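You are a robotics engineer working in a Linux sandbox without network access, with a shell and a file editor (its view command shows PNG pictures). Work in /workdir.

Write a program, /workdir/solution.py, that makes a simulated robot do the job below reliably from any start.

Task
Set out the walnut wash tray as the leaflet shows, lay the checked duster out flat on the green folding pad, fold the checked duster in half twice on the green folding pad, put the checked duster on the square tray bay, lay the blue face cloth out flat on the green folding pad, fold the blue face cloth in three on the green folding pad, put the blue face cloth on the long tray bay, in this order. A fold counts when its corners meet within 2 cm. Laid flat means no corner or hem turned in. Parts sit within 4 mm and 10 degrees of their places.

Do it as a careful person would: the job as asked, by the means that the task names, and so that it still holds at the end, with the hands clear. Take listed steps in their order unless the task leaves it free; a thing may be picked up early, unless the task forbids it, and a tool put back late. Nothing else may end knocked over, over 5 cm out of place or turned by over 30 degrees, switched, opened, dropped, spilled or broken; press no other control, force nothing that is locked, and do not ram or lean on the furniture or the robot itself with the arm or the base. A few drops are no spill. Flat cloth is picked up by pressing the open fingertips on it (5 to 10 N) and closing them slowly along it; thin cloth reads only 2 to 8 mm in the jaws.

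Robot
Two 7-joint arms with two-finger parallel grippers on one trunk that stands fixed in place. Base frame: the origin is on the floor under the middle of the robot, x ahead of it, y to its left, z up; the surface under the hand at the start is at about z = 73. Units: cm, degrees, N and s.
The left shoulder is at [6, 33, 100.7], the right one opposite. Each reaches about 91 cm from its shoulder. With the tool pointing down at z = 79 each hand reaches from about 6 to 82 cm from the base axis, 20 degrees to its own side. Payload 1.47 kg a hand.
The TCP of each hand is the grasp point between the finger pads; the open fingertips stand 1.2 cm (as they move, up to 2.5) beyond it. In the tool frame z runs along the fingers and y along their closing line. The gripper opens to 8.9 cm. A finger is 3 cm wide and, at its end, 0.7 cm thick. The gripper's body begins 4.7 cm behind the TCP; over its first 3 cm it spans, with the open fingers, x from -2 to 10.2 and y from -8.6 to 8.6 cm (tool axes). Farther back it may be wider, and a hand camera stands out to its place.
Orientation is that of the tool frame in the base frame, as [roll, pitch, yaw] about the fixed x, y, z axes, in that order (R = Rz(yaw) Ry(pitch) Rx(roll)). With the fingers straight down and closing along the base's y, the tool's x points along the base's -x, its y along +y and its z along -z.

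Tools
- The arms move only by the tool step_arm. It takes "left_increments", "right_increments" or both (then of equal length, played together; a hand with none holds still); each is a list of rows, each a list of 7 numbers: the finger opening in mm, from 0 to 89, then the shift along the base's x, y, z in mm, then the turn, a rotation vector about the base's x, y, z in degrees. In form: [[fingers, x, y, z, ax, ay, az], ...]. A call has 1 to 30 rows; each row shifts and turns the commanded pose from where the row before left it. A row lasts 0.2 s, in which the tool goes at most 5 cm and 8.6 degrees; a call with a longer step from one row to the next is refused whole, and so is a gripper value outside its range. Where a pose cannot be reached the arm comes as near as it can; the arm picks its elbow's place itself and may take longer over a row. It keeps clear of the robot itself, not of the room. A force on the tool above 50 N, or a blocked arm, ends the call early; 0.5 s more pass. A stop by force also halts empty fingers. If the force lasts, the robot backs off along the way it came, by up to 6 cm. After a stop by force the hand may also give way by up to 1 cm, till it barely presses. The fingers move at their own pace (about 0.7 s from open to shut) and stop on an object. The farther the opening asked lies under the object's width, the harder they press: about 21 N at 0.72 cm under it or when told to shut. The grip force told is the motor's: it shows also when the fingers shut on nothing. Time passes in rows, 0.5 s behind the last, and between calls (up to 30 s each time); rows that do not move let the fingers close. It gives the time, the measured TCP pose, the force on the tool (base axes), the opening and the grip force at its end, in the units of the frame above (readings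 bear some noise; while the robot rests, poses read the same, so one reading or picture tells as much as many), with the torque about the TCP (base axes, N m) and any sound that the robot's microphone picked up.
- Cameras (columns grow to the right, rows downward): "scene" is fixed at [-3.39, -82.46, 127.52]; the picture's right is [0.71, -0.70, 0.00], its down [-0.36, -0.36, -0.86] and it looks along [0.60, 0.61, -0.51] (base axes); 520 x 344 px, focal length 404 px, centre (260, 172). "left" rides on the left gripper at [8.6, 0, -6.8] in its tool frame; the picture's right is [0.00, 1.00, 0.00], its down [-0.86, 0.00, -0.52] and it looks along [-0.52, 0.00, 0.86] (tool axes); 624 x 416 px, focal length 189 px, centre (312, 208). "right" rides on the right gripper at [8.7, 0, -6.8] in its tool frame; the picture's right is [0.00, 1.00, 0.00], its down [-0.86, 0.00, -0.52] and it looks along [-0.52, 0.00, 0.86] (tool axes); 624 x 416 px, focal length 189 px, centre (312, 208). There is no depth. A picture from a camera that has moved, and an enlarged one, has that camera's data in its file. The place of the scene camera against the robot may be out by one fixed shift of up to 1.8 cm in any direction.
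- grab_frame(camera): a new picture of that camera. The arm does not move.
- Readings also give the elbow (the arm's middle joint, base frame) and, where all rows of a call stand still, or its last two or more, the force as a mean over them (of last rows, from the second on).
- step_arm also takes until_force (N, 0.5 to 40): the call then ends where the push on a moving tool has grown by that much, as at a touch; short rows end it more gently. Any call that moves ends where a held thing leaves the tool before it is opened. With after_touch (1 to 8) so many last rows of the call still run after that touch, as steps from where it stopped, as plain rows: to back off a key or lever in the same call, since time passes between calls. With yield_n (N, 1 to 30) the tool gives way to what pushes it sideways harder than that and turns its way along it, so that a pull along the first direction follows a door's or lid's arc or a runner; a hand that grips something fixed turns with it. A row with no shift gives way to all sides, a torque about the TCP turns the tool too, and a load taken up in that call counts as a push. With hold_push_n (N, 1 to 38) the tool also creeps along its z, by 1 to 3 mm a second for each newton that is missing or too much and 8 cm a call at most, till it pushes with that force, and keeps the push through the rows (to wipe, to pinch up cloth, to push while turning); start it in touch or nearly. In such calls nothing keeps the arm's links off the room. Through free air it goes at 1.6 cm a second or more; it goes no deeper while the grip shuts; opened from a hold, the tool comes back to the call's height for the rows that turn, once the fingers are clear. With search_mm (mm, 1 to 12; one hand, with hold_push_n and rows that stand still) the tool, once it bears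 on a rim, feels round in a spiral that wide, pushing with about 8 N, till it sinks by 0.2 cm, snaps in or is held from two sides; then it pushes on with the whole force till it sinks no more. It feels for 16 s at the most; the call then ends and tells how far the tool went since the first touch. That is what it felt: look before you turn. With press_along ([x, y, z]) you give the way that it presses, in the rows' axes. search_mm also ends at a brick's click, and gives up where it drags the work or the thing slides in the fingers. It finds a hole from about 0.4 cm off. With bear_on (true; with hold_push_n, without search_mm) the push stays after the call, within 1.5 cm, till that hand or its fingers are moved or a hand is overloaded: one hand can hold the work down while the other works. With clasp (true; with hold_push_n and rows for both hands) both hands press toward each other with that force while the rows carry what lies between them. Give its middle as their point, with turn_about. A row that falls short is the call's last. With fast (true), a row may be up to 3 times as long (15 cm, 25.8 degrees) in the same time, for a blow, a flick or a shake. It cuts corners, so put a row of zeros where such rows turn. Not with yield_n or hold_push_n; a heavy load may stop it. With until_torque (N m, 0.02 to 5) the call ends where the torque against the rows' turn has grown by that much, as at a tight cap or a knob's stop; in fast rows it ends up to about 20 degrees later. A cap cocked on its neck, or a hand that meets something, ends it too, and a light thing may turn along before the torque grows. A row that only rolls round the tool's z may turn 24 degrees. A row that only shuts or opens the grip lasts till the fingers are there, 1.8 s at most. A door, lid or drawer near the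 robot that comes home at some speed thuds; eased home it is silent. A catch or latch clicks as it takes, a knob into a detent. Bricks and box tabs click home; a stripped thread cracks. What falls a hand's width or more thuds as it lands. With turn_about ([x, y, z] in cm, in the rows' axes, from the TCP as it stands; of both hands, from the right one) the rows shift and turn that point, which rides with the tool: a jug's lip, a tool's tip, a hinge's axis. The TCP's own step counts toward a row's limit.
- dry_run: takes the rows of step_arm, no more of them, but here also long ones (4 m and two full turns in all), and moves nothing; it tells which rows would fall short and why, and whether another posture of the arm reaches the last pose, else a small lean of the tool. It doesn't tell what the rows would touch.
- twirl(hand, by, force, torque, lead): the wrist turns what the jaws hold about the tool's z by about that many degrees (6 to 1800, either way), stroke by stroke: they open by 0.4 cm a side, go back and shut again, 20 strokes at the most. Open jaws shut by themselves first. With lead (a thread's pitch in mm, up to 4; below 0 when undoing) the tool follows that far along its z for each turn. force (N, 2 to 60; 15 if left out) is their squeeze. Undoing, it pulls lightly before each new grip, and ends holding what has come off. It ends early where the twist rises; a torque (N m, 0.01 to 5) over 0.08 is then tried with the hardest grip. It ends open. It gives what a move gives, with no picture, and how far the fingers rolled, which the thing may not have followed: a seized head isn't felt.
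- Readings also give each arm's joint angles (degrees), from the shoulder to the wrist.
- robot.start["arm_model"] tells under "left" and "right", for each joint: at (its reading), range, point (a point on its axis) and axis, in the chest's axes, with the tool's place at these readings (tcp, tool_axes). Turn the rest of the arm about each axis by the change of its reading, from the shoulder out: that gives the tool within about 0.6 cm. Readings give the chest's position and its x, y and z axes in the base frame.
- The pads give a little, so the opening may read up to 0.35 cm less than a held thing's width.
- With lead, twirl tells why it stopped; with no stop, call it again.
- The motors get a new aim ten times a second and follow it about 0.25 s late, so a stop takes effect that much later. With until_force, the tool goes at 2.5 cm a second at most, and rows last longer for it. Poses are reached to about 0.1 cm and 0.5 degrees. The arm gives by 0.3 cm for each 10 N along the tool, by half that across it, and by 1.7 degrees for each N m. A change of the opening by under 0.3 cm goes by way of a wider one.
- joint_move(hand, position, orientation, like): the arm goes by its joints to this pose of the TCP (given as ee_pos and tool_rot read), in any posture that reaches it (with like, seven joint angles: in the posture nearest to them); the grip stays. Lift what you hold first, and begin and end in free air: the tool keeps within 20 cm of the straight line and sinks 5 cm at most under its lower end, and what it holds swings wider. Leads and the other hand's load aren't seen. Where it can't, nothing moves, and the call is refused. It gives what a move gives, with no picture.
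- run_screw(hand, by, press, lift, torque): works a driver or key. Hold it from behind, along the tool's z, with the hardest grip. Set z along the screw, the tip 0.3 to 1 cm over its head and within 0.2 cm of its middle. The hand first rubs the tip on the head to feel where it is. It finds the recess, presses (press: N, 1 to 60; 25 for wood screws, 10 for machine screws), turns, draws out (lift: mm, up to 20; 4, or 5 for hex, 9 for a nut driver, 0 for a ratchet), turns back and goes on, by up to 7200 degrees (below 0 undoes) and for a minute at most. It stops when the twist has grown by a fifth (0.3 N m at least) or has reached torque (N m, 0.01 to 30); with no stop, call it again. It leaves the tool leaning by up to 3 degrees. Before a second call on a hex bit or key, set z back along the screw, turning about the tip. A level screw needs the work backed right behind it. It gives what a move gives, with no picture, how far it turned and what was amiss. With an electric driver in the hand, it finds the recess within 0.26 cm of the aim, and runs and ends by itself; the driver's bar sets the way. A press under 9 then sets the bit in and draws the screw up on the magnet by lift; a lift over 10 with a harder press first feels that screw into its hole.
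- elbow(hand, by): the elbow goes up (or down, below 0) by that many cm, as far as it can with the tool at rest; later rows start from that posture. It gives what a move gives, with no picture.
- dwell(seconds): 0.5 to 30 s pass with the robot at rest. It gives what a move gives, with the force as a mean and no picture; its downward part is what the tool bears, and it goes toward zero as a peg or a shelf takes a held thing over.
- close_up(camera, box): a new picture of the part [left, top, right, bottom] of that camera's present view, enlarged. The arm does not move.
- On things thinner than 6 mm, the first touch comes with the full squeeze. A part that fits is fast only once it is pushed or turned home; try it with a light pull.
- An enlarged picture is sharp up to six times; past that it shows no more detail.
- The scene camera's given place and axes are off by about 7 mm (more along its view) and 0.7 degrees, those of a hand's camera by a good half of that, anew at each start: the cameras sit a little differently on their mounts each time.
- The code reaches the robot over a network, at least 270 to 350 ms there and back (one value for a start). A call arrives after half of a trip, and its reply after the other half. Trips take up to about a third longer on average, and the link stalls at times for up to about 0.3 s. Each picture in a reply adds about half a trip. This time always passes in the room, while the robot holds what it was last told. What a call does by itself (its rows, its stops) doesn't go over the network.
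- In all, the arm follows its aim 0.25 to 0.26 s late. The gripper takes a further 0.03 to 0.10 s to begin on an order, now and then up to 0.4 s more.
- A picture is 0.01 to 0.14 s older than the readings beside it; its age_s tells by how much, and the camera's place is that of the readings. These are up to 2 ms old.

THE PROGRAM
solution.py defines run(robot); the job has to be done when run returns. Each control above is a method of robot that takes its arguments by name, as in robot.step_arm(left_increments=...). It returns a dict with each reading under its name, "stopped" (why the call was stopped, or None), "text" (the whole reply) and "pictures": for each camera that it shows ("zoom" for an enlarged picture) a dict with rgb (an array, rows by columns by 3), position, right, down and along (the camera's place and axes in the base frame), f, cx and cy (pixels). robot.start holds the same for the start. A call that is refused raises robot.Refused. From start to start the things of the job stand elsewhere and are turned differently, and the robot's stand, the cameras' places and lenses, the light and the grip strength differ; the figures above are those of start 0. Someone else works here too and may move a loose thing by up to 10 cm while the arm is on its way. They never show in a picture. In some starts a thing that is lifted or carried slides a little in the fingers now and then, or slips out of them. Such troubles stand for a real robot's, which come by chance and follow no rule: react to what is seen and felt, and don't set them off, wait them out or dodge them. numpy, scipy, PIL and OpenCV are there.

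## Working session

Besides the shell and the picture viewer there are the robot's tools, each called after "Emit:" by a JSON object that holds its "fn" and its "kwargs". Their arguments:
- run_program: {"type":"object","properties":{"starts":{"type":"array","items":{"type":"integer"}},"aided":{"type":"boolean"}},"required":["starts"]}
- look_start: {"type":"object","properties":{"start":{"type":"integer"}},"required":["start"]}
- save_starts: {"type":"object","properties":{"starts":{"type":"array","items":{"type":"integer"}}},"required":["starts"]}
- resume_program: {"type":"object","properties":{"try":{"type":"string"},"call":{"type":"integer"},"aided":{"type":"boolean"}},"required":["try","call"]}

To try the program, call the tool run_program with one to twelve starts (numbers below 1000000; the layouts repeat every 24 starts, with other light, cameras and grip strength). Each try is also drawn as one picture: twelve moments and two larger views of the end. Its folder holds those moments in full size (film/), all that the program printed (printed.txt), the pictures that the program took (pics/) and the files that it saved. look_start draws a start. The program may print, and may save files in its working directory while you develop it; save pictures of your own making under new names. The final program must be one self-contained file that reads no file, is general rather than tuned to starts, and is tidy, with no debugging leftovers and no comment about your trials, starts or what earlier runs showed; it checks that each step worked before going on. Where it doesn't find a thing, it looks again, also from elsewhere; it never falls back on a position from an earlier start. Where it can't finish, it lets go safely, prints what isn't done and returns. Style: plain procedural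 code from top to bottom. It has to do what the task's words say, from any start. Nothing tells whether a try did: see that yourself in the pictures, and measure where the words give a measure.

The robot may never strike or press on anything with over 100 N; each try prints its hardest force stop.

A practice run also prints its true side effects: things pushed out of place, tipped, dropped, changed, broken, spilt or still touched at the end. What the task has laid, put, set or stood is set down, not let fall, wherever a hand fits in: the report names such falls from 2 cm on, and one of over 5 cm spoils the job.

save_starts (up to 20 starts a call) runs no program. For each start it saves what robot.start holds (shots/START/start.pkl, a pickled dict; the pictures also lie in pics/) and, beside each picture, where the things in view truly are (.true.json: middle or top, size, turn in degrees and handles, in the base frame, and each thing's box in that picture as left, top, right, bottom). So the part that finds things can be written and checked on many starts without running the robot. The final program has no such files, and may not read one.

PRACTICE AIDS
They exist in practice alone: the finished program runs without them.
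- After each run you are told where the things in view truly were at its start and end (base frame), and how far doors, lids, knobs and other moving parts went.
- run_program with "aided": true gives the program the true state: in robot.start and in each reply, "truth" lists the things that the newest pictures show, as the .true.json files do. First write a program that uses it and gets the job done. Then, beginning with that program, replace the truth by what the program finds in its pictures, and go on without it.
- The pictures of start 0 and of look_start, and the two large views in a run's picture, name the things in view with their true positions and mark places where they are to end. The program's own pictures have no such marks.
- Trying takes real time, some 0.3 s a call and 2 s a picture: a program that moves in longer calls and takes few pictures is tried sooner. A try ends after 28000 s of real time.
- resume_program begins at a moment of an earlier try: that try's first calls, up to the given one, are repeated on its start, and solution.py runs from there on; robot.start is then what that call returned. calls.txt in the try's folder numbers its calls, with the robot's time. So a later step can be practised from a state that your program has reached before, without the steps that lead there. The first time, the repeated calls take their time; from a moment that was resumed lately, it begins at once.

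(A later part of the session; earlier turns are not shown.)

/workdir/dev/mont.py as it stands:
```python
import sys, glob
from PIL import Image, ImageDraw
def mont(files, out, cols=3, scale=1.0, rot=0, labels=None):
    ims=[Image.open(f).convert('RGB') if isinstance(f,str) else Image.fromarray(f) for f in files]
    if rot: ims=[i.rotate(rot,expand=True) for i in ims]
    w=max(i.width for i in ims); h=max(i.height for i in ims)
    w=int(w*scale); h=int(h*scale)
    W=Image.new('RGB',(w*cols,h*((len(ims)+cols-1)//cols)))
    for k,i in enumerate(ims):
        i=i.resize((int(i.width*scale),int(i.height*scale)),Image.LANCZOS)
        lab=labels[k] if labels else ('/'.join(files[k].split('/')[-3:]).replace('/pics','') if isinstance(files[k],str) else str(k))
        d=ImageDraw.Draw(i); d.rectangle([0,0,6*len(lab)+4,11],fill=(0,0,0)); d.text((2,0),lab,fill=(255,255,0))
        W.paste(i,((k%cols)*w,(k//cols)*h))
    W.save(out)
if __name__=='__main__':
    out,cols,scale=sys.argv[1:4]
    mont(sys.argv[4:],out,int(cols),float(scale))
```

```bash
cd /workdir; sed -n 1,520p src/c_cloth.py
```

```text
# ---------------------------------------------------------------- seeing cloth

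DUSTER, FACE_CLOTH = 'checked duster', 'blue face cloth'
CLOTH_SIZE = {DUSTER: 28.0, FACE_CLOTH: 26.0}
FLAT_SIDES = {DUSTER: (27.6, 27.8), FACE_CLOTH: (24.7, 25.7)}
CLOTH_Z = PAD_Z + 0.2
BITE = 3.2      # so much of a hem is taken between the jaws


def cloth_mask(pic, cloth, where=True):
    red, blue, green = hues(pic)
    if cloth == DUSTER:
        mask = (red > 0.12) & (blue > 0.02 - 0.25 * red) & (red > blue)
    else:
        mask = (blue > 0.1) & (red < -0.1) & (red > -0.4 - 2 * blue)
    mask &= (pic['rgb'].max(2) > 35) & where
    found = patches(cv2.morphologyEx(mask.astype(np.uint8), cv2.MORPH_CLOSE, np.ones((5, 5), np.uint8)), 150)
    return found[0] if found else None


def outline(pic, cloth, z=CLOTH_Z):
    """The cloth's outline on the table, anticlockwise with a point every millimetre, or None."""
    ground = on_plane(pic, all_pixels(pic), z) - state['pad'][:2]
    mask = cloth_mask(pic, cloth, (abs(ground[..., 0] - 3) < 28) & (abs(ground[..., 1]) < 60))
    if mask is None:
        return None
    line = gaussian_filter1d(on_plane(pic, border(mask), z), 1.0, axis=0, mode='wrap')
    if cross(line, np.roll(line, -1, 0)).sum() < 0:
        line = line[::-1]
    line = np.vstack([line, line[:1]])
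    run = np.r_[0, np.cumsum(np.linalg.norm(np.diff(line, axis=0), axis=1))]
    return np.stack([np.interp(np.arange(0, run[-1], 0.1), run, line[:, k]) for k in range(2)], 1)


def area(line):
    return cross(line, np.roll(line, -1, 0)).sum() / 2


def straight_line(points):
    """A point on the best line through the points, its direction, and their scatter about it."""
    middle = points.mean(0)
    _, spread, ways = np.linalg.svd(points - middle, full_matrices=False)
    return middle, ways[0], spread[1] / math.sqrt(len(points))


def corners(line):
    """The outline's convex corners, each with a 'flaw' that is small for a true corner of the cloth."""
    count, found = len(line), []
    before, after = line - np.roll(line, 15, 0), np.roll(line, -15, 0) - line
    turn = np.degrees(np.arctan2(cross(before, after), (before * after).sum(1)))
    for i in np.nonzero(turn > 40)[0]:
        if turn[i] < turn[(i + np.arange(-15, 16)) % count].max():
            continue
        (m0, back, r0), (m1, on, r1) = [straight_line(line[(i + way * np.arange(5, 35)) % count]) for way in (-1, 1)]
        back, on = back * np.sign(back @ (m0 - line[i])), on * np.sign(on @ (m1 - line[i]))
        if abs(cross(back, on)) < 0.3:
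            continue
        point = m0 + back * cross(m1 - m0, on) / cross(back, on)
        angle = math.degrees(math.acos(back @ on))
        flaw = abs(angle - 90) / 20 + max(r0, r1) / 0.12 + norm(point - line[i]) / 0.6
        found.append(dict(index=i, point=point, back=back, on=on, angle=angle, flaw=flaw))
    return found


def quadrangle(line):
    """The four corners, anticlockwise, in which the outline's straightened sides meet."""
    box = cv2.boxPoints(cv2.minAreaRect(line.astype(np.float32))).astype(float)
    if area(box) < 0:
        box = box[::-1]
    ends = [int(np.argmin(np.linalg.norm(line - corner, axis=1))) for corner in box]
    sides = []
    for first, last in zip(ends, np.roll(ends, -1)):
        count = (last - first) % len(line)
        if count < 20:
            return box
        sides.append(straight_line(line[(first + np.arange(count // 10, count - count // 10)) % len(line)]))
    points = []
    for (m0, d0, _), (m1, d1, _) in zip(sides[-1:] + sides[:-1], sides):
        if abs(cross(d0, d1)) < 0.5:
            return box
        points.append(m0 + d0 * cross(m1 - m0, d1) / cross(d0, d1))
    return np.array(points)


def side_lengths(quad):
    return np.linalg.norm(np.roll(quad, -1, 0) - quad, axis=1)


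def corner_gaps(line, quad):
    return np.array([np.linalg.norm(line - corner, axis=1).min() for corner in quad])


def hems(quad):
    """Each side's two ends and its outward normal."""
    return [(np.array([first, last]), -left_of(unit(last - first))) for first, last in zip(quad, np.roll(quad, -1, 0))]


def hem_facing(quad, way):
    return max(hems(quad), key=lambda hem: hem[1] @ way)


def depth_in(line, point):
    return cv2.pointPolygonTest(line.astype(np.float32), (float(point[0]), float(point[1])), True)


def work_place():
    return np.array([max(state['pad'][0], 42), state['pad'][1]])


def look_at(cloth, point, z=CLOTH_Z, half=21):
    """Both hands draw back, and the cloth's outline is taken from over the point."""
    hand = 'left' if point[1] > state['pad'][1] - 15 else 'right'
    view = viewpoint(at(point - 2 * AHEAD, PAD_Z), 15 + 1.1 * half, 180)
    move({hand: goal(at(place(hand), view[0][2])), OTHER[hand]: park(OTHER[hand])}, {hand: view})
    for h in HANDS:
        tidy_posture(h, 80)
    line = outline(close_up(hand, at(point, PAD_Z), half), cloth, z)
    if line is not None:  # DEV
        q = quadrangle(line); p = state['pad'][:2]; log('LOOK area', round(area(line)), 'sides', side_lengths(q).round(1), 'gaps', corner_gaps(line, q).round(1), 'mid', (q.mean(0) - p).round(1), 'K', [(*(k['point'] - p).round().astype(int).tolist(), round(k['angle']), round(float(k['flaw']), 1)) for k in corners(line)])  # DEV
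        t = state['truth'].get(cloth)  # DEV
        if t: log('TRUE', (np.array(t['corners']) - at(p, PAD_Z)).round(1), 'top', round(t['top_z'] - PAD_Z, 1))  # DEV
    return line


def find_cloth(cloth, shift=(0, 0)):
    """The cloth's outline from straight above. It is looked for first at the shift from the pad, then all over the table."""
    for shift in (shift, (2, 26), (16, 30), (0, 0), (-4, -32), (18, 0), (4, 48)):
        point = state['pad'][:2] + shift
        for _ in range(3):
            line = look_at(cloth, point)
            if line is None or area(line) < 40:
                break
            if abs(line - point).max() < 19:
                return line
            point = (line.min(0) + line.max(0)) / 2
        else:
            return line
    raise Trouble('the %s was not found' % cloth)


# ---------------------------------------------------------------- handling cloth

def holds_cloth(*hands):
    return all(jaws(hand) > 0.07 for hand in hands)


def tips(hand, point, height, yaw, lean=(0, 0)):
    """A goal with the fingertips so high over the point. If the reach needs it, the hand leans across its closing line."""
    poses = []
    for extra in sorted(range(-56, 57, 2), key=abs):
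        attitude = np.r_[yaw, lean + extra * direction(yaw)]
        frame = tool_axes(attitude)
        poses.append((at(point, PAD_Z + height + 1.5 * abs(frame[2, 0])) - TIP * frame[:, 2], attitude))
        if stretch(hand, *poses[-1]) < LONGEST:
            break
    tcp, attitude = min(poses, key=lambda pose: stretch(hand, *pose))
    return goal(tcp, yaw, attitude[1:])


def with_grip(goals, grip):
    return {hand: (*rest, grip) for hand, (*rest, _) in goals.items()}


def shifted(shift, hands=HANDS):
    return {hand: goal(aim(hand) + shift) for hand in hands}


def approach(pose, opening):
    """Brings the fingertips just over the cloth. pose(height) gives the hands' goals. Of two hands, the left goes first."""
    above = with_grip(pose(7), opening)
    for hand in HANDS:
        if hand not in above and state['grip'][hand] > 5 and norm(place(hand) - park(hand)[0]) > 5:
            move({hand: park(hand)})
    if len(above) > 1 and abs(above['right'][1] - OUTWARD['right']) + abs(above['left'][1] - OUTWARD['left']) > 60:
        move({**above, 'right': goal([above['right'][0][0], *place('right')[1:]], min(above['right'][1], 270))})
    move(above, pose(0.7))


def pinch(pose, opening, outward=None):
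    """Presses the open fingertips on the cloth and closes them along it; a hand that catches nothing tries again.
    At an edge, whose outward normal is given for each hand, the inner finger stays put on the first try, while the outer one sweeps in."""
    hands = list(pose(0))
    for wider, push in ((0, 7), (7, 9), (14, 9)):
        sweep = {h: at(outward[h] * opening / 20, 0) if outward and not wider else 0 for h in hands}
        approach(lambda height: {h: (point + sweep[h], *rest) for h, (point, *rest) in pose(height).items() if h in hands},
                 opening + wider)
        move({**shifted(0, hands), 'rows': 3}, {**{h: goal(aim(h) - sweep[h], grip=0) for h in hands}, 'rows': 9, 'ease': True},
             {'rows': 1}, hold_push_n=push)
        tell('pinched')  # DEV
        hands = [h for h in hands if not holds_cloth(h)]
        if not hands:
            return
        log('MISS', hands)  # DEV
        move(shifted(2 * UP, hands))
    raise Trouble('the cloth was not caught')


def splay_for(span):
    """How far each of two hands has to lean outward when their fingertips are so close."""
    return 2.9 * (15 + 5 * any(flip % 360 for flip in state['flip'].values()) - span)


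def abreast(middle, height, span, angle=90, lean=(0, 0), splay=0):
    """Goals for both hands side by side, the left hand at that angle from the right one; with no span, for the right alone."""
    way, splay = direction(angle), max(splay, splay_for(span)) if span else 0
    return {h: tips(h, middle + SIDE[h] * span / 2 * way, height, OUTWARD[h] + angle - 90 + state['flip'][h],
                    np.asarray(lean) - SIDE[h] * splay * way) for h in (HANDS if span else ['right'])}


def stand_abreast(ends, prefer=90, flip=360):
    """The middle, span and angle for a hand at each end. A wrist that is short of range is turned on by the flip."""
    middle, span, angle = np.mean(ends, 0), norm(ends[1] - ends[0]), nearest_turn(heading(ends[1] - ends[0]), prefer, 180)
    state['flip'] = {}
    for h in HANDS:
        point, yaw = middle + SIDE[h] * span / 2 * direction(angle), OUTWARD[h] + angle - 90
        state['flip'][h] = next((-SIDE[h] * by for by in (0, flip) if in_range(h, point, yaw - SIDE[h] * by)), -SIDE[h] * 180)
    return middle, span, angle


def draw_down(pose, end, ahead, hang, drag=3):
    """Legs that lay hanging cloth down by drawing it along. pose(place, height) gives the hands' goals."""
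    return [pose(end - (hang + drag + 2) * ahead, hang + 4), {**pose(end - (hang + drag) * ahead, hang + 0.5), 'step': 2.5},
            {**pose(end - 2 * ahead, 2.5), 'step': 3}]


def let_go(hands, ahead, opening=45):
    """Opens the jaws while the hands go on a little, so that the rear fingers leave the cloth in place, and lifts them."""
    move({**with_grip(shifted(at(ahead * opening / 25, 0), hands), opening), 'rows': 5, 'ease': True},
         shifted(at(ahead * opening / 25, 9), hands))


def shake(hands):
    move(*[shifted(at(shift * AHEAD, 0), hands) for shift in (2.2, -2.2, 2.2, -2.2, 0)], {'rows': 5})


def shake_out(hand):
    """Jerks the hand up and down and to and fro, to loosen a tangle."""
    jerks = [(0, -100), (0, 100)] * 2 + [(60, 0), (-120, 0), (120, 0), (-120, 0), (60, 0)] + [(0, 0)] * 8
    keep(state['robot'].step_arm(fast=True, **{hand + '_increments': [[0, x, 0, z, 0, 0, 0] for x, z in jerks]}))


def draw_taut():
    """The hands go apart until the hem between them is straight. Returns the span at which to hold it."""
    if not holds_cloth(*HANDS):
        raise Trouble('a corner slipped')
    move({**{h: goal(place(h) + [0, 4 * SIDE[h], 0]) for h in HANDS}, 'rows': 13}, until_force=2.5)
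    tell('taut')  # DEV
    return norm(place('left') - place('right')) - 0.6


def move_anyhow(*legs):
    try:
        move(*legs)
    except Trouble:
        pass


def lift_clear(hands):
    move_anyhow({**{h: goal(grip=89 if place(h)[2] > 82 else 35) for h in hands}, 'rows': 4})
    move_anyhow({h: goal(at(place(h), max(place(h)[2], 90))) for h in hands})
    for hand in hands:
        move_anyhow({hand: park(hand)})
        tidy_posture(hand)


def put_down_anyhow():
    """After a mishap: lowers whatever cloth is held, onto the pad if it hangs high, lets go and lifts the hands clear."""
    holders = [h for h in HANDS if state['grip'][h] < 5 and holds_cloth(h)]
    if any(place(h)[2] > 86 for h in holders):
        if len(holders) == 1:
            lift_clear([OTHER[holders[0]]])
        middle, span = work_place(), 20 * (len(holders) - 1)
        move_anyhow({h: goal(at(place(h), max(place(h)[2], 104))) for h in holders},
                    *[{h: tips(h, middle + [x, SIDE[h] * span / 2], height, OUTWARD[h]) for h in holders} for x, height in ((-10, 28), (8, 2))])
    if holders:
        move_anyhow({h: goal(at(place(h), min(place(h)[2], 78.5))) for h in holders})
    lift_clear(HANDS)


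# ---------------------------------------------------------------- laying cloth out flat

def hanging_place():
    return np.array([min(state['pad'][0] - 3, 42), state['pad'][1], 122.0])


def inward(hand, lean):
    return 0, -SIDE[hand] * lean


def pick_up_heap(line):
    """A hand takes the heap near its outermost lobe, or in the tray well clear of the parts, and holds it up over the pad.
    Returns that hand."""
    pad, hand = state['pad'][:2], 'left' if line[:, 1].mean() > state['pad'][1] - 15 else 'right'
    reach = np.linalg.norm(line - line.mean(0), axis=1) - 100 * (line[:, 0] < max(pad[0] - PAD_HALF, 27))
    lobe = line[np.argmax(reach)]
    way = unit(line[np.linalg.norm(line - lobe, axis=1) < 6].mean(0) - lobe)
    spot, opening = lobe + 4 * way, 60
    yaw = yaw_to_close_along(hand, spot, left_of(way), 180 + 45 * SIDE[hand])
    if max(abs(spot - state['tray'][:2])) < TRAY_HALF + 4:
        spot, opening, yaw = line[line[:, 0] < line[:, 0].min() + 10].mean(0) + AHEAD, 45, 180
    pinch(lambda height: {hand: tips(hand, spot, height, yaw)}, opening)
    move({hand: goal(at(spot, 104 if hand == 'left' else 114))}, {hand: goal(hanging_place(), OUTWARD[hand], inward(hand, 35))})
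    shake_out(hand)
    return hand


def lowest_pixel(pic, cloth, top):
    """The lowest point in the picture of the cloth that hangs from the top."""
    ray = rays(pic, all_pixels(pic))
    mask = cloth_mask(pic, cloth, abs(pic['position'][0] + ray[..., 0] * (top[1] - pic['position'][1]) / ray[..., 1] - top[0]) < 16)
    if mask is None:
        raise Trouble('the hanging cloth is not seen')
    slope = ray[mask, 2] / np.abs(ray[mask, 1])
    return all_pixels(pic)[mask][slope < slope.min() + 1.5 / pic['f']].mean(0)


def take_lowest_point(hand, cloth, deeper):
    """The hand takes the lowest point of the cloth that hangs from the other. Returns the hanging length."""
    side, top = SIDE[hand], place(OTHER[hand])
    attitude = OUTWARD[hand], inward(hand, 70)
    move({hand: goal([top[0], top[1] + 22 * side, 98], *attitude, 89)})
    pic = picture(hand)
    ray = rays(pic, lowest_pixel(pic, cloth, top))
    height = max(pic['position'][2] + ray[2] * (top[1] - pic['position'][1]) / ray[1] + 5.5, 91)
    pics = []
    for shift in (-7, 7):
        move({hand: goal([top[0] + shift, top[1] + 15 * side, height])})
        pics.append(picture(hand))
    tip = triangulate(pics, [lowest_pixel(pic, cloth, top) for pic in pics])
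    log('tip', tip, 'len', norm(tip - top))  # DEV
    if norm((tip - top)[:2]) > 16 or not 9 < top[2] - tip[2] < 42:
        raise Trouble('the lowest point of the cloth is not clear')
    fingers = axes(hand)[:, 2]
    spot = tip + (0.7 + 0.6 * deeper) * UP + (deeper - 0.5) * fingers
    move({hand: goal(spot - 8 * fingers, grip=80)}, {hand: goal(spot), 'step': 3}, {hand: goal(grip=0), 'rows': 5})
    tell('took')  # DEV
    return norm(tip - top)


def hand_over(hand):
    """The hand that holds the low end goes up, while the other comes down and lets go."""
    giver, start, top = OTHER[hand], place(hand), hanging_place()
    span, legs = 0.85 * norm(start - place(giver)), []
    for part, angle in ((0.5, 55), (1, 110)):
        point = start + (top - start) * part
        apart = span * np.array([0, SIDE[giver] * math.sin(math.radians(angle)), math.cos(math.radians(angle))])
        legs.append({hand: goal(point, lean=inward(hand, 70 - 35 * part)), 'step': 4,
                     giver: goal(point + apart, lean=inward(giver, 35))})
    move(*legs)
    move({giver: goal(grip=70), 'rows': 3}, {giver: goal(place(giver) + [0, 6 * SIDE[giver], 2])})
    shake_out(hand)


def take_opposite_corners(cloth, holder):
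    """The hands take the lowest point in turn, until the cloth hangs at the length of its diagonal."""
    hand, taken, missed = OTHER[holder], 0, 0
    while missed < 3:
        if not holds_cloth(OTHER[hand]):
            raise Trouble('the cloth is not in the jaws')
        length = take_lowest_point(hand, cloth, 1.5 * missed)
        if not holds_cloth(hand):
            missed += 1
            move({hand: goal(grip=89), 'rows': 3}, {hand: goal(place(hand) + [0, 9 * SIDE[hand], 2])})
            continue
        taken, missed = taken + 1, 0
        if (taken > 1 and length > 1.05 * CLOTH_SIZE[cloth]) or taken == 4:
            return
        hand_over(hand)
        hand = OTHER[hand]
    raise Trouble('no corner was caught')


def take_apex(cloth, span):
    """Lays the cloth as a triangle from its diagonal, and the right hand goes over to the apex. Returns the taut span."""
    pad, size = state['pad'][:2], CLOTH_SIZE[cloth]
    end = np.array([max(pad[0] - 12, 33), pad[1]])
    move(*draw_down(lambda xy, height: abreast(xy, height, span, splay=20), end, -AHEAD, 0.6 * size, 4),
         {**abreast(end, 0.5, span, splay=20), 'step': 2})
    move({'right': goal(grip=40), 'rows': 3}, {'right': goal(place('right') + [0, -3, 8])})
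    for inset, opening in ((2.0, 45), (2.8, 55), (3.5, 60)):
        move({'right': viewpoint(at(pad + [1, -6], PAD_Z), 32, OUTWARD['right'], 15)})
        line = outline(close_up('right', at(pad + [1, 0], PAD_Z), 20), cloth)
        found = [] if line is None else corners(line)
        log('apex', [(*(k['point'] - pad).round().astype(int).tolist(), round(k['angle']), round(float(k['flaw']), 1), round(norm(k['point'] - place('left')[:2]))) for k in found])  # DEV
        found = [k for k in found if norm(k['point'] - place('left')[:2]) > 0.6 * size]
        if not found or not holds_cloth('left'):
            raise Trouble('no corner shows')
        apex = max(found, key=lambda k: k['point'][0] - 2 * k['flaw'])
        spot = line[apex['index']] + inset * (apex['on'] + apex['back'])
        yaw = yaw_to_close_along('right', spot, apex['back'], 90)
        pinch(lambda height: {'right': tips('right', spot, height, yaw)}, opening)
        move(shifted(at(unit(place('left')[:2] - spot), 3), ['right']))
        if jaws('right') > 0.12:
            break
        let_go(['right'], 0 * AHEAD)
    else:
        raise Trouble('the corner was not caught')
    span = norm(place('left') - place('right'))
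    move(shifted(10 * UP), abreast(hanging_place()[:2], size + 6, span))
    return draw_taut()


def lay_from_hem(cloth, span, ahead):
    """Lays out the cloth that hangs from two neighbouring corners."""
    hang = CLOTH_SIZE[cloth] - BITE
    end = np.maximum(work_place() + ahead * (hang - CLOTH_SIZE[cloth] / 2 + 3), [29, -np.inf])
    move(abreast(hanging_place()[:2], hang + 7, span))
    shake(HANDS)
    if not holds_cloth(*HANDS):
        raise Trouble('a corner slipped')
    move(*draw_down(lambda xy, height: abreast(xy, height, span), end, ahead, hang), {**abreast(end, 0.5, span), 'step': 1})
    let_go(HANDS, ahead)
    return ahead


def lay_from_heap(cloth, line):
    """Finds two neighbouring corners of the heap and lays the cloth out from them. Returns the direction of laying."""
    state['flip'] = {hand: 0 for hand in HANDS}
    take_opposite_corners(cloth, pick_up_heap(line))
    low = min(HANDS, key=lambda h: place(h)[2])
    span, middle = norm(place('left') - place('right')), at(state['pad'][:2] + [4, 0], 105)
    apart = span * np.array([0, 0.33 * SIDE[low], -0.3])
    move({low: goal(middle + apart, lean=inward(low, 50)), OTHER[low]: goal(middle - apart, lean=inward(OTHER[low], 30))})
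    span = take_apex(cloth, span - 2)
    if span > 1.05 * CLOTH_SIZE[cloth]:
        span = take_apex(cloth, span)
    return lay_from_hem(cloth, span, AHEAD)


def best_hem(cloth, line):
    """The ends and the outward normal of the straight edge that looks most like a whole hem, or None.
    Hems at the sides, which are awkward for two hands, count for less."""
    size, best = CLOTH_SIZE[cloth], None
    for first, last in itertools.permutations(corners(line), 2):
        ends = np.array([first['point'], last['point']])
        length, way = norm(ends[1] - ends[0]), unit(ends[1] - ends[0])
        between = np.roll(line, -first['index'], 0)[:(last['index'] - first['index']) % len(line)]
        bow = np.abs(cross(between - ends[0], way)).max()
        flaw = min(first['flaw'], 4) + min(last['flaw'], 4) + bow + 0.6 * abs(length - size) + 1.5 * abs(way @ AHEAD)
        if 0.65 * size < length < 1.08 * size and bow < 2.5 and min(first['flaw'], last['flaw']) < 3 and (best is None or flaw < best[0]):
            best = flaw, ends, -left_of(way)
    log('hem', best and (round(float(best[0]), 1), (best[1] - state['pad'][:2]).round().tolist()))  # DEV
    return best and best[1:]


def lay_again(cloth, line, ends, normal, face):
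    """Takes the cloth up by the ends of a hem and lays it out again, with face -1 the other way up. Returns the direction of laying."""
    way = unit(ends[1] - ends[0])
    spots = [next((end + sign * way * inset for inset in np.arange(1.8, 6, 0.3)
                   if depth_in(line, end + sign * way * inset - 3.6 * normal) > 1.2), end + sign * way * 6) - BITE * normal
             for end, sign in zip(ends, (1, -1))]
    middle, span, angle = stand_abreast(spots, 90 - 20 * np.sign(np.mean(ends, 0)[1]), 180)
    pinch(lambda height: abreast(middle, height, span, angle), 45, dict.fromkeys(HANDS, normal))
    move(abreast(middle - 2 * normal, 4, span, angle))
    if not holds_cloth(*HANDS):
        raise Trouble('the hem was not caught')
    move(*[abreast(hanging_place()[:2], CLOTH_SIZE[cloth] + 2, span, turned) for turned in np.linspace(angle, 90, 4)])
    log('span', span)  # DEV
    return lay_from_hem(cloth, draw_taut(), face * AHEAD * np.sign(direction(angle - 90) @ normal))


def draw_smooth(cloth, line, way):
    """Presses the fingertips on the ends of the hem that faces that way and draws the cloth along, which smooths what trails."""
    spots, normal = hem_facing(quadrangle(line), way)
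    spots = [next((spot - back * normal for back in np.arange(0, 4, 0.1) if depth_in(line, spot - back * normal) > 1.9), spot)
             for spot in drawn_in(spots, 2.4)]
    middle, span, angle = stand_abreast(spots)
    end = state['pad'][:2] + way * np.clip((middle - state['pad'][:2]) @ way + 3, CLOTH_SIZE[cloth] / 2 - 0.6, PAD_HALF - 2.9)
    lean = -AHEAD * np.clip(2.5 * (36 - end[0]), 0, 22)
    approach(lambda height: abreast(middle, height, span, angle, lean), 0)
    move({**shifted(0), 'rows': 3}, {**abreast(end, 0.7, span + 0.6, 90, lean), 'step': 0.6}, hold_push_n=5)
    move(shifted(8 * UP))


def fits(line, length, width, slack):
    """Whether the outline is a rectangle of that size, with whole corners."""
    quad = quadrangle(line)
    sides = side_lengths(quad)
    misfit = min(abs(np.roll(sides, k) - [length, width, length, width]).max() for k in (0, 1))
    return misfit < slack and corner_gaps(line, quad).max() < slack


def lay_flat(cloth, line):
    """Works on the cloth until its outline is whole, on the pad. Returns the outline."""
    ahead, before, face, worth_drawing = AHEAD, 0, 1, []
    for _ in range(50):
        covered, on_the_pad = area(line) / np.prod(FLAT_SIDES[cloth]), abs(line - state['pad'][:2]).max() < PAD_HALF + 0.5
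        if fits(line, *FLAT_SIDES[cloth], 0.7) and covered > 0.97 and on_the_pad:
            return line
        if state['reading']['clock'] > state['limit'] + 120 * (covered < 0.955): return line  # DEV
        try:
            if worth_drawing and covered > worth_drawing.pop(0):
                ahead = -ahead
                log('SMOOTH', 'd')  # DEV
                draw_smooth(cloth, line, ahead)
            else:
                hem = covered > max(0.53, min(before + 0.03, 0.8)) and best_hem(cloth, line)
                before, face, worth_drawing = covered if hem else 0, -face if hem else face, []
                log(('RELAY' if face > 0 else 'VRELAY') if hem else 'HEAP')  # DEV
                ahead = lay_again(cloth, line, *hem, face) if hem else lay_from_heap(cloth, line)
                worth_drawing = [0.86, 0.95, 0.965]
        except Trouble as trouble:
            log('TROUBLE', trouble)  # DEV
            put_down_anyhow()
        line = find_cloth(cloth)
    raise Trouble('the %s would not lie flat' % cloth)


# ---------------------------------------------------------------- folding, and into the tray

def fold_line(line, ahead, share):
    """The ends of the line across the cloth that lies at this share of its length in that direction."""
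    quad = quadrangle(line)
    rear, front = hem_facing(quad, -ahead)[0], hem_facing(quad, ahead)[0][::-1]
    return rear + (front - rear) * share


def drawn_in(ends, by):
```

```bash
cd /workdir; sed -n 520,700p src/c_cloth.py; cat src/x_exp7.py; cat dev/pk.py dev/z.py dev/mm.py
```

```text
def drawn_in(ends, by):
    way = unit(ends[1] - ends[0])
    return ends + [by * way, -by * way]


def lift_by_line(spots, hang, prefer):
    """Both hands pinch the cloth at the spots and lift it. Returns their middle, span and angle."""
    middle, span, angle = stand_abreast(spots, prefer)
    pinch(lambda height: abreast(middle, height, span, angle), 48)
    move({**abreast(middle, hang, span, angle), 'step': 2})
    if not holds_cloth(*HANDS):
        raise Trouble('the fold was not caught')
    return middle, span, angle


def lay_crease(pose, end, ahead, level=1.05, tilt=40):
    """Tips the held crease forward onto the cloth's level and slides the fingers off it. pose(place, height, lean) gives the goals."""
    down = pose(end, level, -tilt * ahead)
    move({**down, 'step': 1})
    move({**with_grip(shifted(0, down), 22), 'rows': 4, 'ease': True}, {**shifted(at(3 * ahead, 3), down), 'step': 1.5},
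         pose(end + 3 * ahead, 12))


def crosswise():
    """The hands' angle for a hem that runs away from the robot: the hand on the pad's side is the near one."""
    return 0 if state['pad'][1] < 0 else 180


def book(point, height, span, closed):
    """Goals for the hands as they close like a book, by that angle; point is the place of the right hand once they have.
    The left hand goes a little further ahead, as its half has to go round the outside of the second crease."""
    gap, turn = 3.5, math.radians(closed)
    bend = gap * math.pi / 2
    apart = (span - bend) * math.cos(turn) + bend * np.sinc(turn / math.pi)
    lean = max(2.9 * (15 + closed / 45 - apart), 0)
    return {h: tips(h, point + (gap + SIDE[h] * apart) / 2 * LEFT + (h == 'left') * closed / 90 * state['lead'] * AHEAD, height,
                    OUTWARD[h] - SIDE[h] * closed, inward(h, lean)) for h in HANDS}


def fold_in_four(cloth, line):
    """The cloth is lifted by its middle line and laid down in half. The hands keep hold of that crease,
    close like a book to bring its two halves face to face, and lay these down one upon the other."""
    hang, pad = CLOTH_SIZE[cloth] / 2 - 2.2, state['pad']
    end = np.array([max(pad[0] + 2, 44), pad[1]])
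    span = lift_by_line(drawn_in(fold_line(line, AHEAD, 0.5), state['inset']), hang + 2, 90)[1]
    move(*draw_down(lambda point, height: abreast(point, height, span), end, AHEAD, hang, 2),
         {**abreast(end, 1, span), 'step': 1}, {'rows': 3}, {**abreast(end - 7 * AHEAD, hang, span), 'step': 2})
    end = np.array([max(pad[0] - 4, 42), pad[1] - 3])
    first, last = end + [-5, 3], end + (hang + 4) * LEFT
    move({**book(first, hang + 5, span, 0), 'step': 2},
         *[{**book(first + (last - first) * closed / 90, hang + 5, span, closed), 'rows': 3} for closed in range(15, 91, 15)], {'rows': 4})
    if not holds_cloth(*HANDS):
        raise Trouble('the crease slipped')
    view()  # DEV
    move(*draw_down(lambda point, height: book(point, height, span, 90), end, -LEFT, hang, 2)[1:])
    move({'right': book(end, 1.05, span, 90)['right'], 'left': book(end, 2.2, span, 90)['left'], 'step': 1})
    move({'right': goal(grip=22), 'rows': 4, 'ease': True}, {**shifted(at(-3 * LEFT, 3), ['right']), 'step': 1.5}, {'right': park('right')})
    end = end + state['lead'] * AHEAD
    move({'left': tips('left', end + 1.5 * LEFT, 2.6, 180), 'step': 1})
    lay_crease(lambda point, height, lean=(0, 0): {'left': tips('left', point, height, 180, lean)}, end, -LEFT, 1.8)


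def cloth_end(hand, cloth, start, ahead):
    """The last point of the cloth on the pad, going from the start in that direction."""
    pic = picture(hand)
    mask, points = cloth_mask(pic, cloth), np.array([at(start + way * ahead, CLOTH_Z) for way in np.arange(4, 18, 0.1)])
    covered = [] if mask is None else points[sample(pic, mask.astype(float), points) > 0.5]
    if not len(covered):
        raise Trouble('the far hem is not seen')
    return covered[-1, :2]


def fold_in_three(cloth, line):
    """The cloth is lifted a third of the way along, and that crease is laid on the far hem: three layers in one move."""
    ahead = LEFT if state['pad'][1] < 0 else -LEFT
    middle, span, first_angle = lift_by_line(drawn_in(fold_line(line, ahead, 1 / 3), 1.8), CLOTH_SIZE[cloth] / 3 - 1.7, crosswise())
    way = direction(first_angle)
    ahead = left_of(way) * np.sign(left_of(way) @ ahead)
    far = {h: cloth_end(h, cloth, middle + SIDE[h] * (span / 2 - 2) * way, ahead) for h in HANDS}
    log('far hem', [round(float((far[h] - middle) @ ahead), 1) for h in HANDS])  # DEV
    end, angle = (far['left'] + far['right']) / 2 - state['short'] * ahead, nearest_turn(heading(far['left'] - far['right']), first_angle, 360)

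    def pose(point, height, lean=(0, 0)):
        return abreast(point, height, span, angle, lean)

    move(*[{**pose(end - back * ahead, height, -lean * ahead), 'step': 1.5} for back, height, lean in ((4.9, 6.5, 0), (1.5, 4.8, 5), (0.2, 2.8, 20))])
    lay_crease(pose, end, ahead)


def bay_middle(bay):
    return placed(state['tray'], [(bay[0] + bay[1]) / 2, (bay[2] + bay[3]) / 2])


def draw_into_square_bay(cloth, line):
    """The right hand lifts the duster's second crease and leads it round a bend and over the tray's rim, the hems trailing."""
    ends, normal = hem_facing(quadrangle(line), -AHEAD)
    bite, height, along = state['sled']
    first, ahead = ends.mean(0) - bite * normal, direction(state['tray'][2] - 90)
    last = bay_middle(SQUARE_BAY) + ahead * (4.8 if not along else 7 - bite)
    turns = np.linspace(heading(normal) % 360, state['tray'][2] + 270, 7)
    bend = np.array([(12.5 - 0.7 * height) * direction(turn) - 8.5 * left_of(direction(turn)) for turn in turns])
    bend += first - bend[0]
    bend += normal * max((bend[-1] - last) @ left_of(ahead), 0)

    def pose(point, height, lean=(0, 0), turn=turns[-1]):
        return {'right': tips('right', point, height, turn - 90 + 90 * bool(along), lean)}

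    pinch(lambda height: pose(first, height, turn=turns[0]), along or 10 * bite + 13, None if along else {'right': normal})
    move(*[{**pose(point, height, turn=turn), 'step': 1.2} for point, turn in zip([first, *bend], [turns[0], *turns])])
    if not holds_cloth('right'):
        raise Trouble('the %s was not caught' % cloth)
    view(10)  # DEV
    move({**pose(last - 14 * ahead, 5.5), 'step': 1.5}, {**pose(last - 2 * ahead, 5.5), 'step': 1.5})
    if along:
        move({**pose(last, 0.9), 'step': 1})
        move({'right': goal(grip=along + 4), 'rows': 7, 'ease': True}, shifted(9 * UP, ['right']))
    else:
        lay_crease(pose, last, ahead, 1.5, 30)


def facing(middle, height, span, angle, lean, aside):
    """Goals for the hands facing each other, the right hand at that angle from the left one, which is set aside; they lean apart."""
    way = direction(angle)
    return {h: tips(h, middle - SIDE[h] * span / 2 * way + aside * (h == 'left') * left_of(way), height,
                    nearest_turn(angle + 90, 135, 180), SIDE[h] * lean * way) for h in HANDS}


def sling_into_long_bay(cloth, line):
    """The hands take the strip by its two ends and carry it sagging between them.
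    If the bay is far for the left hand, that takes its end off the middle and stops as near as it can."""
    edges = {h: hem_facing(quadrangle(line), -SIDE[h] * AHEAD) for h in HANDS}
    spots = [ends.mean(0) - BITE * normal for ends, normal in edges.values()]
    middle, span, angle = np.mean(spots, 0), norm(spots[1] - spots[0]), heading(spots[1] - spots[0])
    slack = 0.9 * span
    for short in np.arange(0, 16, 0.3):
        shift, aside, swing = min(short, 1.2), np.clip(short - 1.2, 0, 2.2), max(short - 3.4, 0)
        end, turn = bay_middle(LONG_BAY) + [-shift, shift + swing / 2], state['tray'][2] - math.degrees(swing / span)
        lean = 15 + 2 * swing
        point, yaw, tilt, _ = facing(end, 1.2, span, turn, lean, aside)['left']
        if stretch('left', point, np.r_[yaw, tilt]) < LONGEST + 1.5:
            break
    log('short of the bay', short, tilt)  # DEV
    pinch(lambda height: facing(middle, height, span, angle, 5, aside), 45, {h: normal for h, (_, normal) in edges.items()})

    def pose(point, height, apart, heading=turn):
        return facing(point, height, apart, heading, lean, aside)

    move({**pose(middle, 0.25 * span, slack, angle), 'step': 1.2}, {**pose(middle, 16, slack, angle), 'step': 2.5})
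    view()  # DEV
    if not holds_cloth(*HANDS):
        raise Trouble('the %s was not caught' % cloth)
    move(*[{**pose(middle + part * (end - middle), 16, slack, angle + part * (turn - angle)), 'step': 2.5} for part in (0.3, 0.6, 0.8, 1)])
    move({**pose(end, 0.3 * span + 1, slack), 'step': 2}, {**pose(end, 1.2, span), 'step': 1})
    view()  # DEV
    move({**with_grip(pose(end, 1.5, span + 2.4), 30), 'rows': 5, 'ease': True}, {**pose(end, 4.5, span + 4), 'step': 2})
    move({'right': goal(place('right') + [-4, -10, 16])})
    move({'left': goal(place('left') + [0, 12, 8])}, {'left': park('left')})


LAY={0: [44.28, 13.46, 100.36, 39.15, -24.67, 106.24], 1: [42.33, 18.68, 101.1, 35.23, -60.4, 101.43], 2: [43.9, 34.62, 105.88, 40.7, -53.02, 106.68], 3: [36.87, 13.17, 107.6, 33.26, -62.38, 98.76], 4: [43.78, 15.01, 105.75, 40.8, -21.86, 107.69], 5: [47.48, 15.26, 97.05, 35.02, -60.63, 101.34], 6: [43.8, 14.95, 99.72, 45.74, -28.57, 103.9], 7: [41.11, 21.31, 105.96, 46.68, -64.76, 99.88], 8: [47.51, 27.54, 101.84, 46.99, -64.39, 105.39], 9: [49.18, 11.56, 97.78, 33.22, -62.4, 101.9], 10: [39.55, 24.02, 104.21, 54.38, -8.93, 99.73], 11: [39.86, 23.5, 103.84, 44.79, -11.66, 104.46], 12: [56.92, 31.8, 99.68, 61.31, -19.17, 97.56], 13: [49.37, 20.31, 97.17, 35.26, -60.37, 105.53], 14: [41.62, 20.23, 104.04, 44.39, -67.52, 103.49], 15: [44.69, 38.35, 101.82, 50.25, -59.56, 100.51], 16: [49.24, 33.67, 97.41, 45.59, -8.03, 102.76], 17: [42.21, 19.03, 101.82, 47.09, -28.04, 102.4], 18: [48.66, 21.99, 97.19, 47.34, -63.94, 100.98], 19: [47.95, 32.76, 102.8, 38.91, -55.88, 104.99], 20: [45.0, 10.72, 98.35, 43.37, -28.65, 102.9], 21: [42.51, 18.3, 106.47, 35.38, -60.23, 101.67], 22: [38.8, 25.25, 105.68, 59.81, -21.16, 97.55], 23: [47.71, 23.99, 97.42, 49.21, -22.22, 98.74]}
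def layout():
    v=np.array(state['robot'].start['left_ee_pos']+state['robot'].start['right_ee_pos']); return min(LAY,key=lambda k:np.linalg.norm(v-LAY[k]))
def peek(hands=('left',)):
    for h in hands: close_up(h, place(h)+2*axes(h)[:,2], 4.5)


def view(half=15):
    """test only: the scene camera's view of the low hands"""
    pic=state['robot'].start['pictures']['scene']; pic={k:np.array(v,float) for k,v in pic.items() if k in('position','right','down','along','f','cx','cy')}
    low=[place(h) for h in HANDS if state['grip'][h]<5] or [place('right')]
    p=np.mean(low,0); p[2]=(p[2]+73)/2; c=project(pic,p); r=half*pic['f']/((p-pic['position'])@pic['along']); sz=np.array([1.5*r,r]); c=np.clip(c,sz,[520,344]-sz)
    keep(state['robot'].close_up(camera='scene',box=[int(v) for v in np.r_[c-sz,c+sz]]))


def scene(p,half):
    pic=state['robot'].start['pictures']['scene']; pic={k:np.array(v,float) for k,v in pic.items() if k in('position','right','down','along','f','cx','cy')}
    c=project(pic,p); r=half*pic['f']/((p-pic['position'])@pic['along']); sz=np.array([1.5*r,r]); c=np.clip(c,sz,[520,344]-sz)
    keep(state['robot'].close_up(camera='scene',box=[int(v) for v in np.r_[c-sz,c+sz]]))
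def attempt(f,*a):
    try: f(*a)
    except Exception as e:
        import traceback; log('TROUBLE', e, traceback.format_exc()[-300:].replace('\n','|')); put_down_anyhow()
def duster(k):
    cloth=DUSTER; state['limit']=300
    line=lay_flat(cloth,find_cloth(cloth,(2,26))); v=PLAN[k%6]; log('FOLD',v); state.update(lead=v[0],inset=(6.0,6.6)[k//6],sled=v[1:])
    fold_in_four(cloth,line)
    line=find_cloth(cloth); p=line.mean(0); close_up('left',at(p,74),10)
    move({'left':goal(at(p+[0,22],86),270,(0,-35),89)}); close_up('left',at(p+[0,6],74),8)
    draw_into_square_bay(cloth,line)
    look_at(cloth,bay_middle(SQUARE_BAY),74.2,11); move({'right':park('right')}); scene(at(bay_middle(SQUARE_BAY)-3*AHEAD,74.5),7)
def blue(k):
    cloth=FACE_CLOTH; state['limit']=state['reading']['clock']+230
    line=lay_flat(cloth,find_cloth(cloth,(14,30))); state['short']=(1.9,2.6)[k%2]; log('FOLD',state['short'])
    fold_in_three(cloth,line); line=find_cloth(cloth); p=line.mean(0); close_up('left',at(p,74),14); scene(at(p-11*AHEAD,74),5.5)
    sling_into_long_bay(cloth,line)
    look_at(cloth,bay_middle(LONG_BAY),74.2,16); scene(at(bay_middle(LONG_BAY)-10*AHEAD,74.5),6)
def run(robot):
    begin(robot)
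    k=STARTS.index(layout())
    try:
        get_ready(); find_tray(); tell('ready')
        attempt(duster,k); log('BLUE'); attempt(blue,k)
    except Exception as e:
        import traceback; log(traceback.format_exc()[-500:])
    tell('end'); pickle.dump(state['replies'],open('log.pkl','wb'))
STARTS=[0,1,6,12,16,3,2,9,13,15,10,22]
PLAN=[(1.8,3.2,4,0),(1.5,2.2,4,0),(1.5,2.2,8,0),(0.9,1.0,4,36),(0.9,1.9,4,40),(1.5,2.7,4,0)]
"""pk.py run D|B start... : prints mm.py args for the fold's pictures"""
import sys,re
run,which=sys.argv[1:3]
for s in sys.argv[3:]:
    T=open(f'/workdir/runs/{int(run):03d}_start{s}/log.txt').read().split('BLUE')[which=='B']
    T=T[T.rfind('FOLD'):]; n=[int(x)-1 for x in re.findall(r'#(\d+) LOOK',T)]
    if len(n)<2: continue
    a,b=n[0],n[-1]
    print(f'{run}/{s}:'+','.join(map(str,[a+1,a+2,b-1,b,b+1] if which=='D' else [a+1,a+2,b,b+1])),end=' ')
import re,sys,glob,numpy as np
for d in sorted(glob.glob(f'/workdir/runs/{sys.argv[1]}_start*')):
    L=open(d+'/log.txt').read().split('BLUE')
    if len(L)<2: continue
    L=L[1].split('\n'); 
    for i,l in enumerate(L):
        if 'FOLD' not in l: continue
        T0=[x for x in L[:i] if 'TRUE' in x][-1]; T1=[x for x in L[i:] if 'TRUE' in x]
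        if not T1: continue
        q0=np.array(eval(T0.split('TRUE')[1].split('top')[0])); q1=np.array(eval(T1[0].split('TRUE')[1].split('top')[0]))
        s=np.sign(q1[:,1].mean()-q0[:,1].mean())
        def ends(q):
            q=q[np.argsort(q[:,0])]; return [np.sort(s*q[k:k+2,1]) for k in (0,2)]
        e0,e1=ends(q0),ends(q1)
        print(d.split('start')[1],'s',s,' | '.join('L=%.1f c-b=%.1f w=%.1f'%(a[1]-a[0],b[1]-a[1],b[1]-b[0]) for a,b in zip(e0,e1)),'z',q1[:,2],T1[0].split('top')[1])
#!/usr/bin/env python3
"""mm.py cols scale run:idx,idx,a-b ...   (indices count the pngs of a run; negative from the end)"""
import sys,glob,os
sys.path.insert(0,'/workdir/dev')
from mont import mont
out='/workdir/dev/m.png'
if os.path.exists(out): os.remove(out)
fs=[]
for a in sys.argv[3:]:
    if a.endswith('.png'):
        if os.path.exists(a): fs.append(a)
        continue
    run,ix=a.split(':'); r,s=run.split('/')
    F=sorted(glob.glob(f'/workdir/runs/{int(r):03d}_start{s}/pics/*.png'),key=lambda f:(int(os.path.basename(f).split('_')[0]),f))
    for i in ix.split(','):
        if '~' in i: a,b=i.split('~'); fs+=F[int(a):int(b) if b else None]
        elif -len(F)<=int(i)<len(F): fs.append(F[int(i)])
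mont(fs,out,int(sys.argv[1]),float(sys.argv[2]))
```

```bash
cd /workdir; python3 dev/mm.py 4 0.5 $(python3 dev/pk.py 20 B 0 1 6 12 3 9 13 10 22); python3 dev/z.py 020
```

```text
0 s 1.0 L=24.2 c-b=-2.8 w=7.8 | L=24.5 c-b=-2.4 w=8.0 z [0.1 1.6 0.1 1.6]  3.2
1 s 1.0 L=24.7 c-b=-3.2 w=9.0 | L=24.7 c-b=-3.0 w=8.2 z [0.4 0.1 1.6 0.1]  2.8
10 s -1.0 L=23.3 c-b=-2.7 w=8.1 | L=24.8 c-b=-3.3 w=7.6 z [0.1 0.3 0.1 0.1]  2.0
12 s 1.0 L=25.6 c-b=-3.7 w=9.4 | L=25.6 c-b=-3.4 w=9.5 z [0.1 0.9 0.1 0.7]  1.7
13 s 1.0 L=25.5 c-b=-2.9 w=8.0 | L=25.4 c-b=-1.6 w=9.1 z [0.2 0.1 0.4 0.1]  2.4
2 s -1.0 L=25.4 c-b=-3.2 w=7.9 | L=25.6 c-b=-2.6 w=8.2 z [0.1 0.3 0.3 0.1]  3.1
22 s -1.0 L=25.8 c-b=-3.4 w=9.4 | L=24.8 c-b=-2.5 w=9.1 z [0.7 1.1 0.8 0.9]  1.6
3 s 1.0 L=25.9 c-b=-1.1 w=9.6 | L=25.4 c-b=-3.5 w=9.5 z [0.1 0.3 0.1 0.8]  2.2
6 s 1.0 L=24.8 c-b=-3.7 w=7.7 | L=23.4 c-b=-3.7 w=7.6 z [1.4 0.1 0.8 0.1]  2.3
9 s 1.0 L=24.6 c-b=-3.1 w=8.8 | L=24.8 c-b=-2.8 w=9.2 z [0.1 1.5 0.4 0.4]  1.7
```

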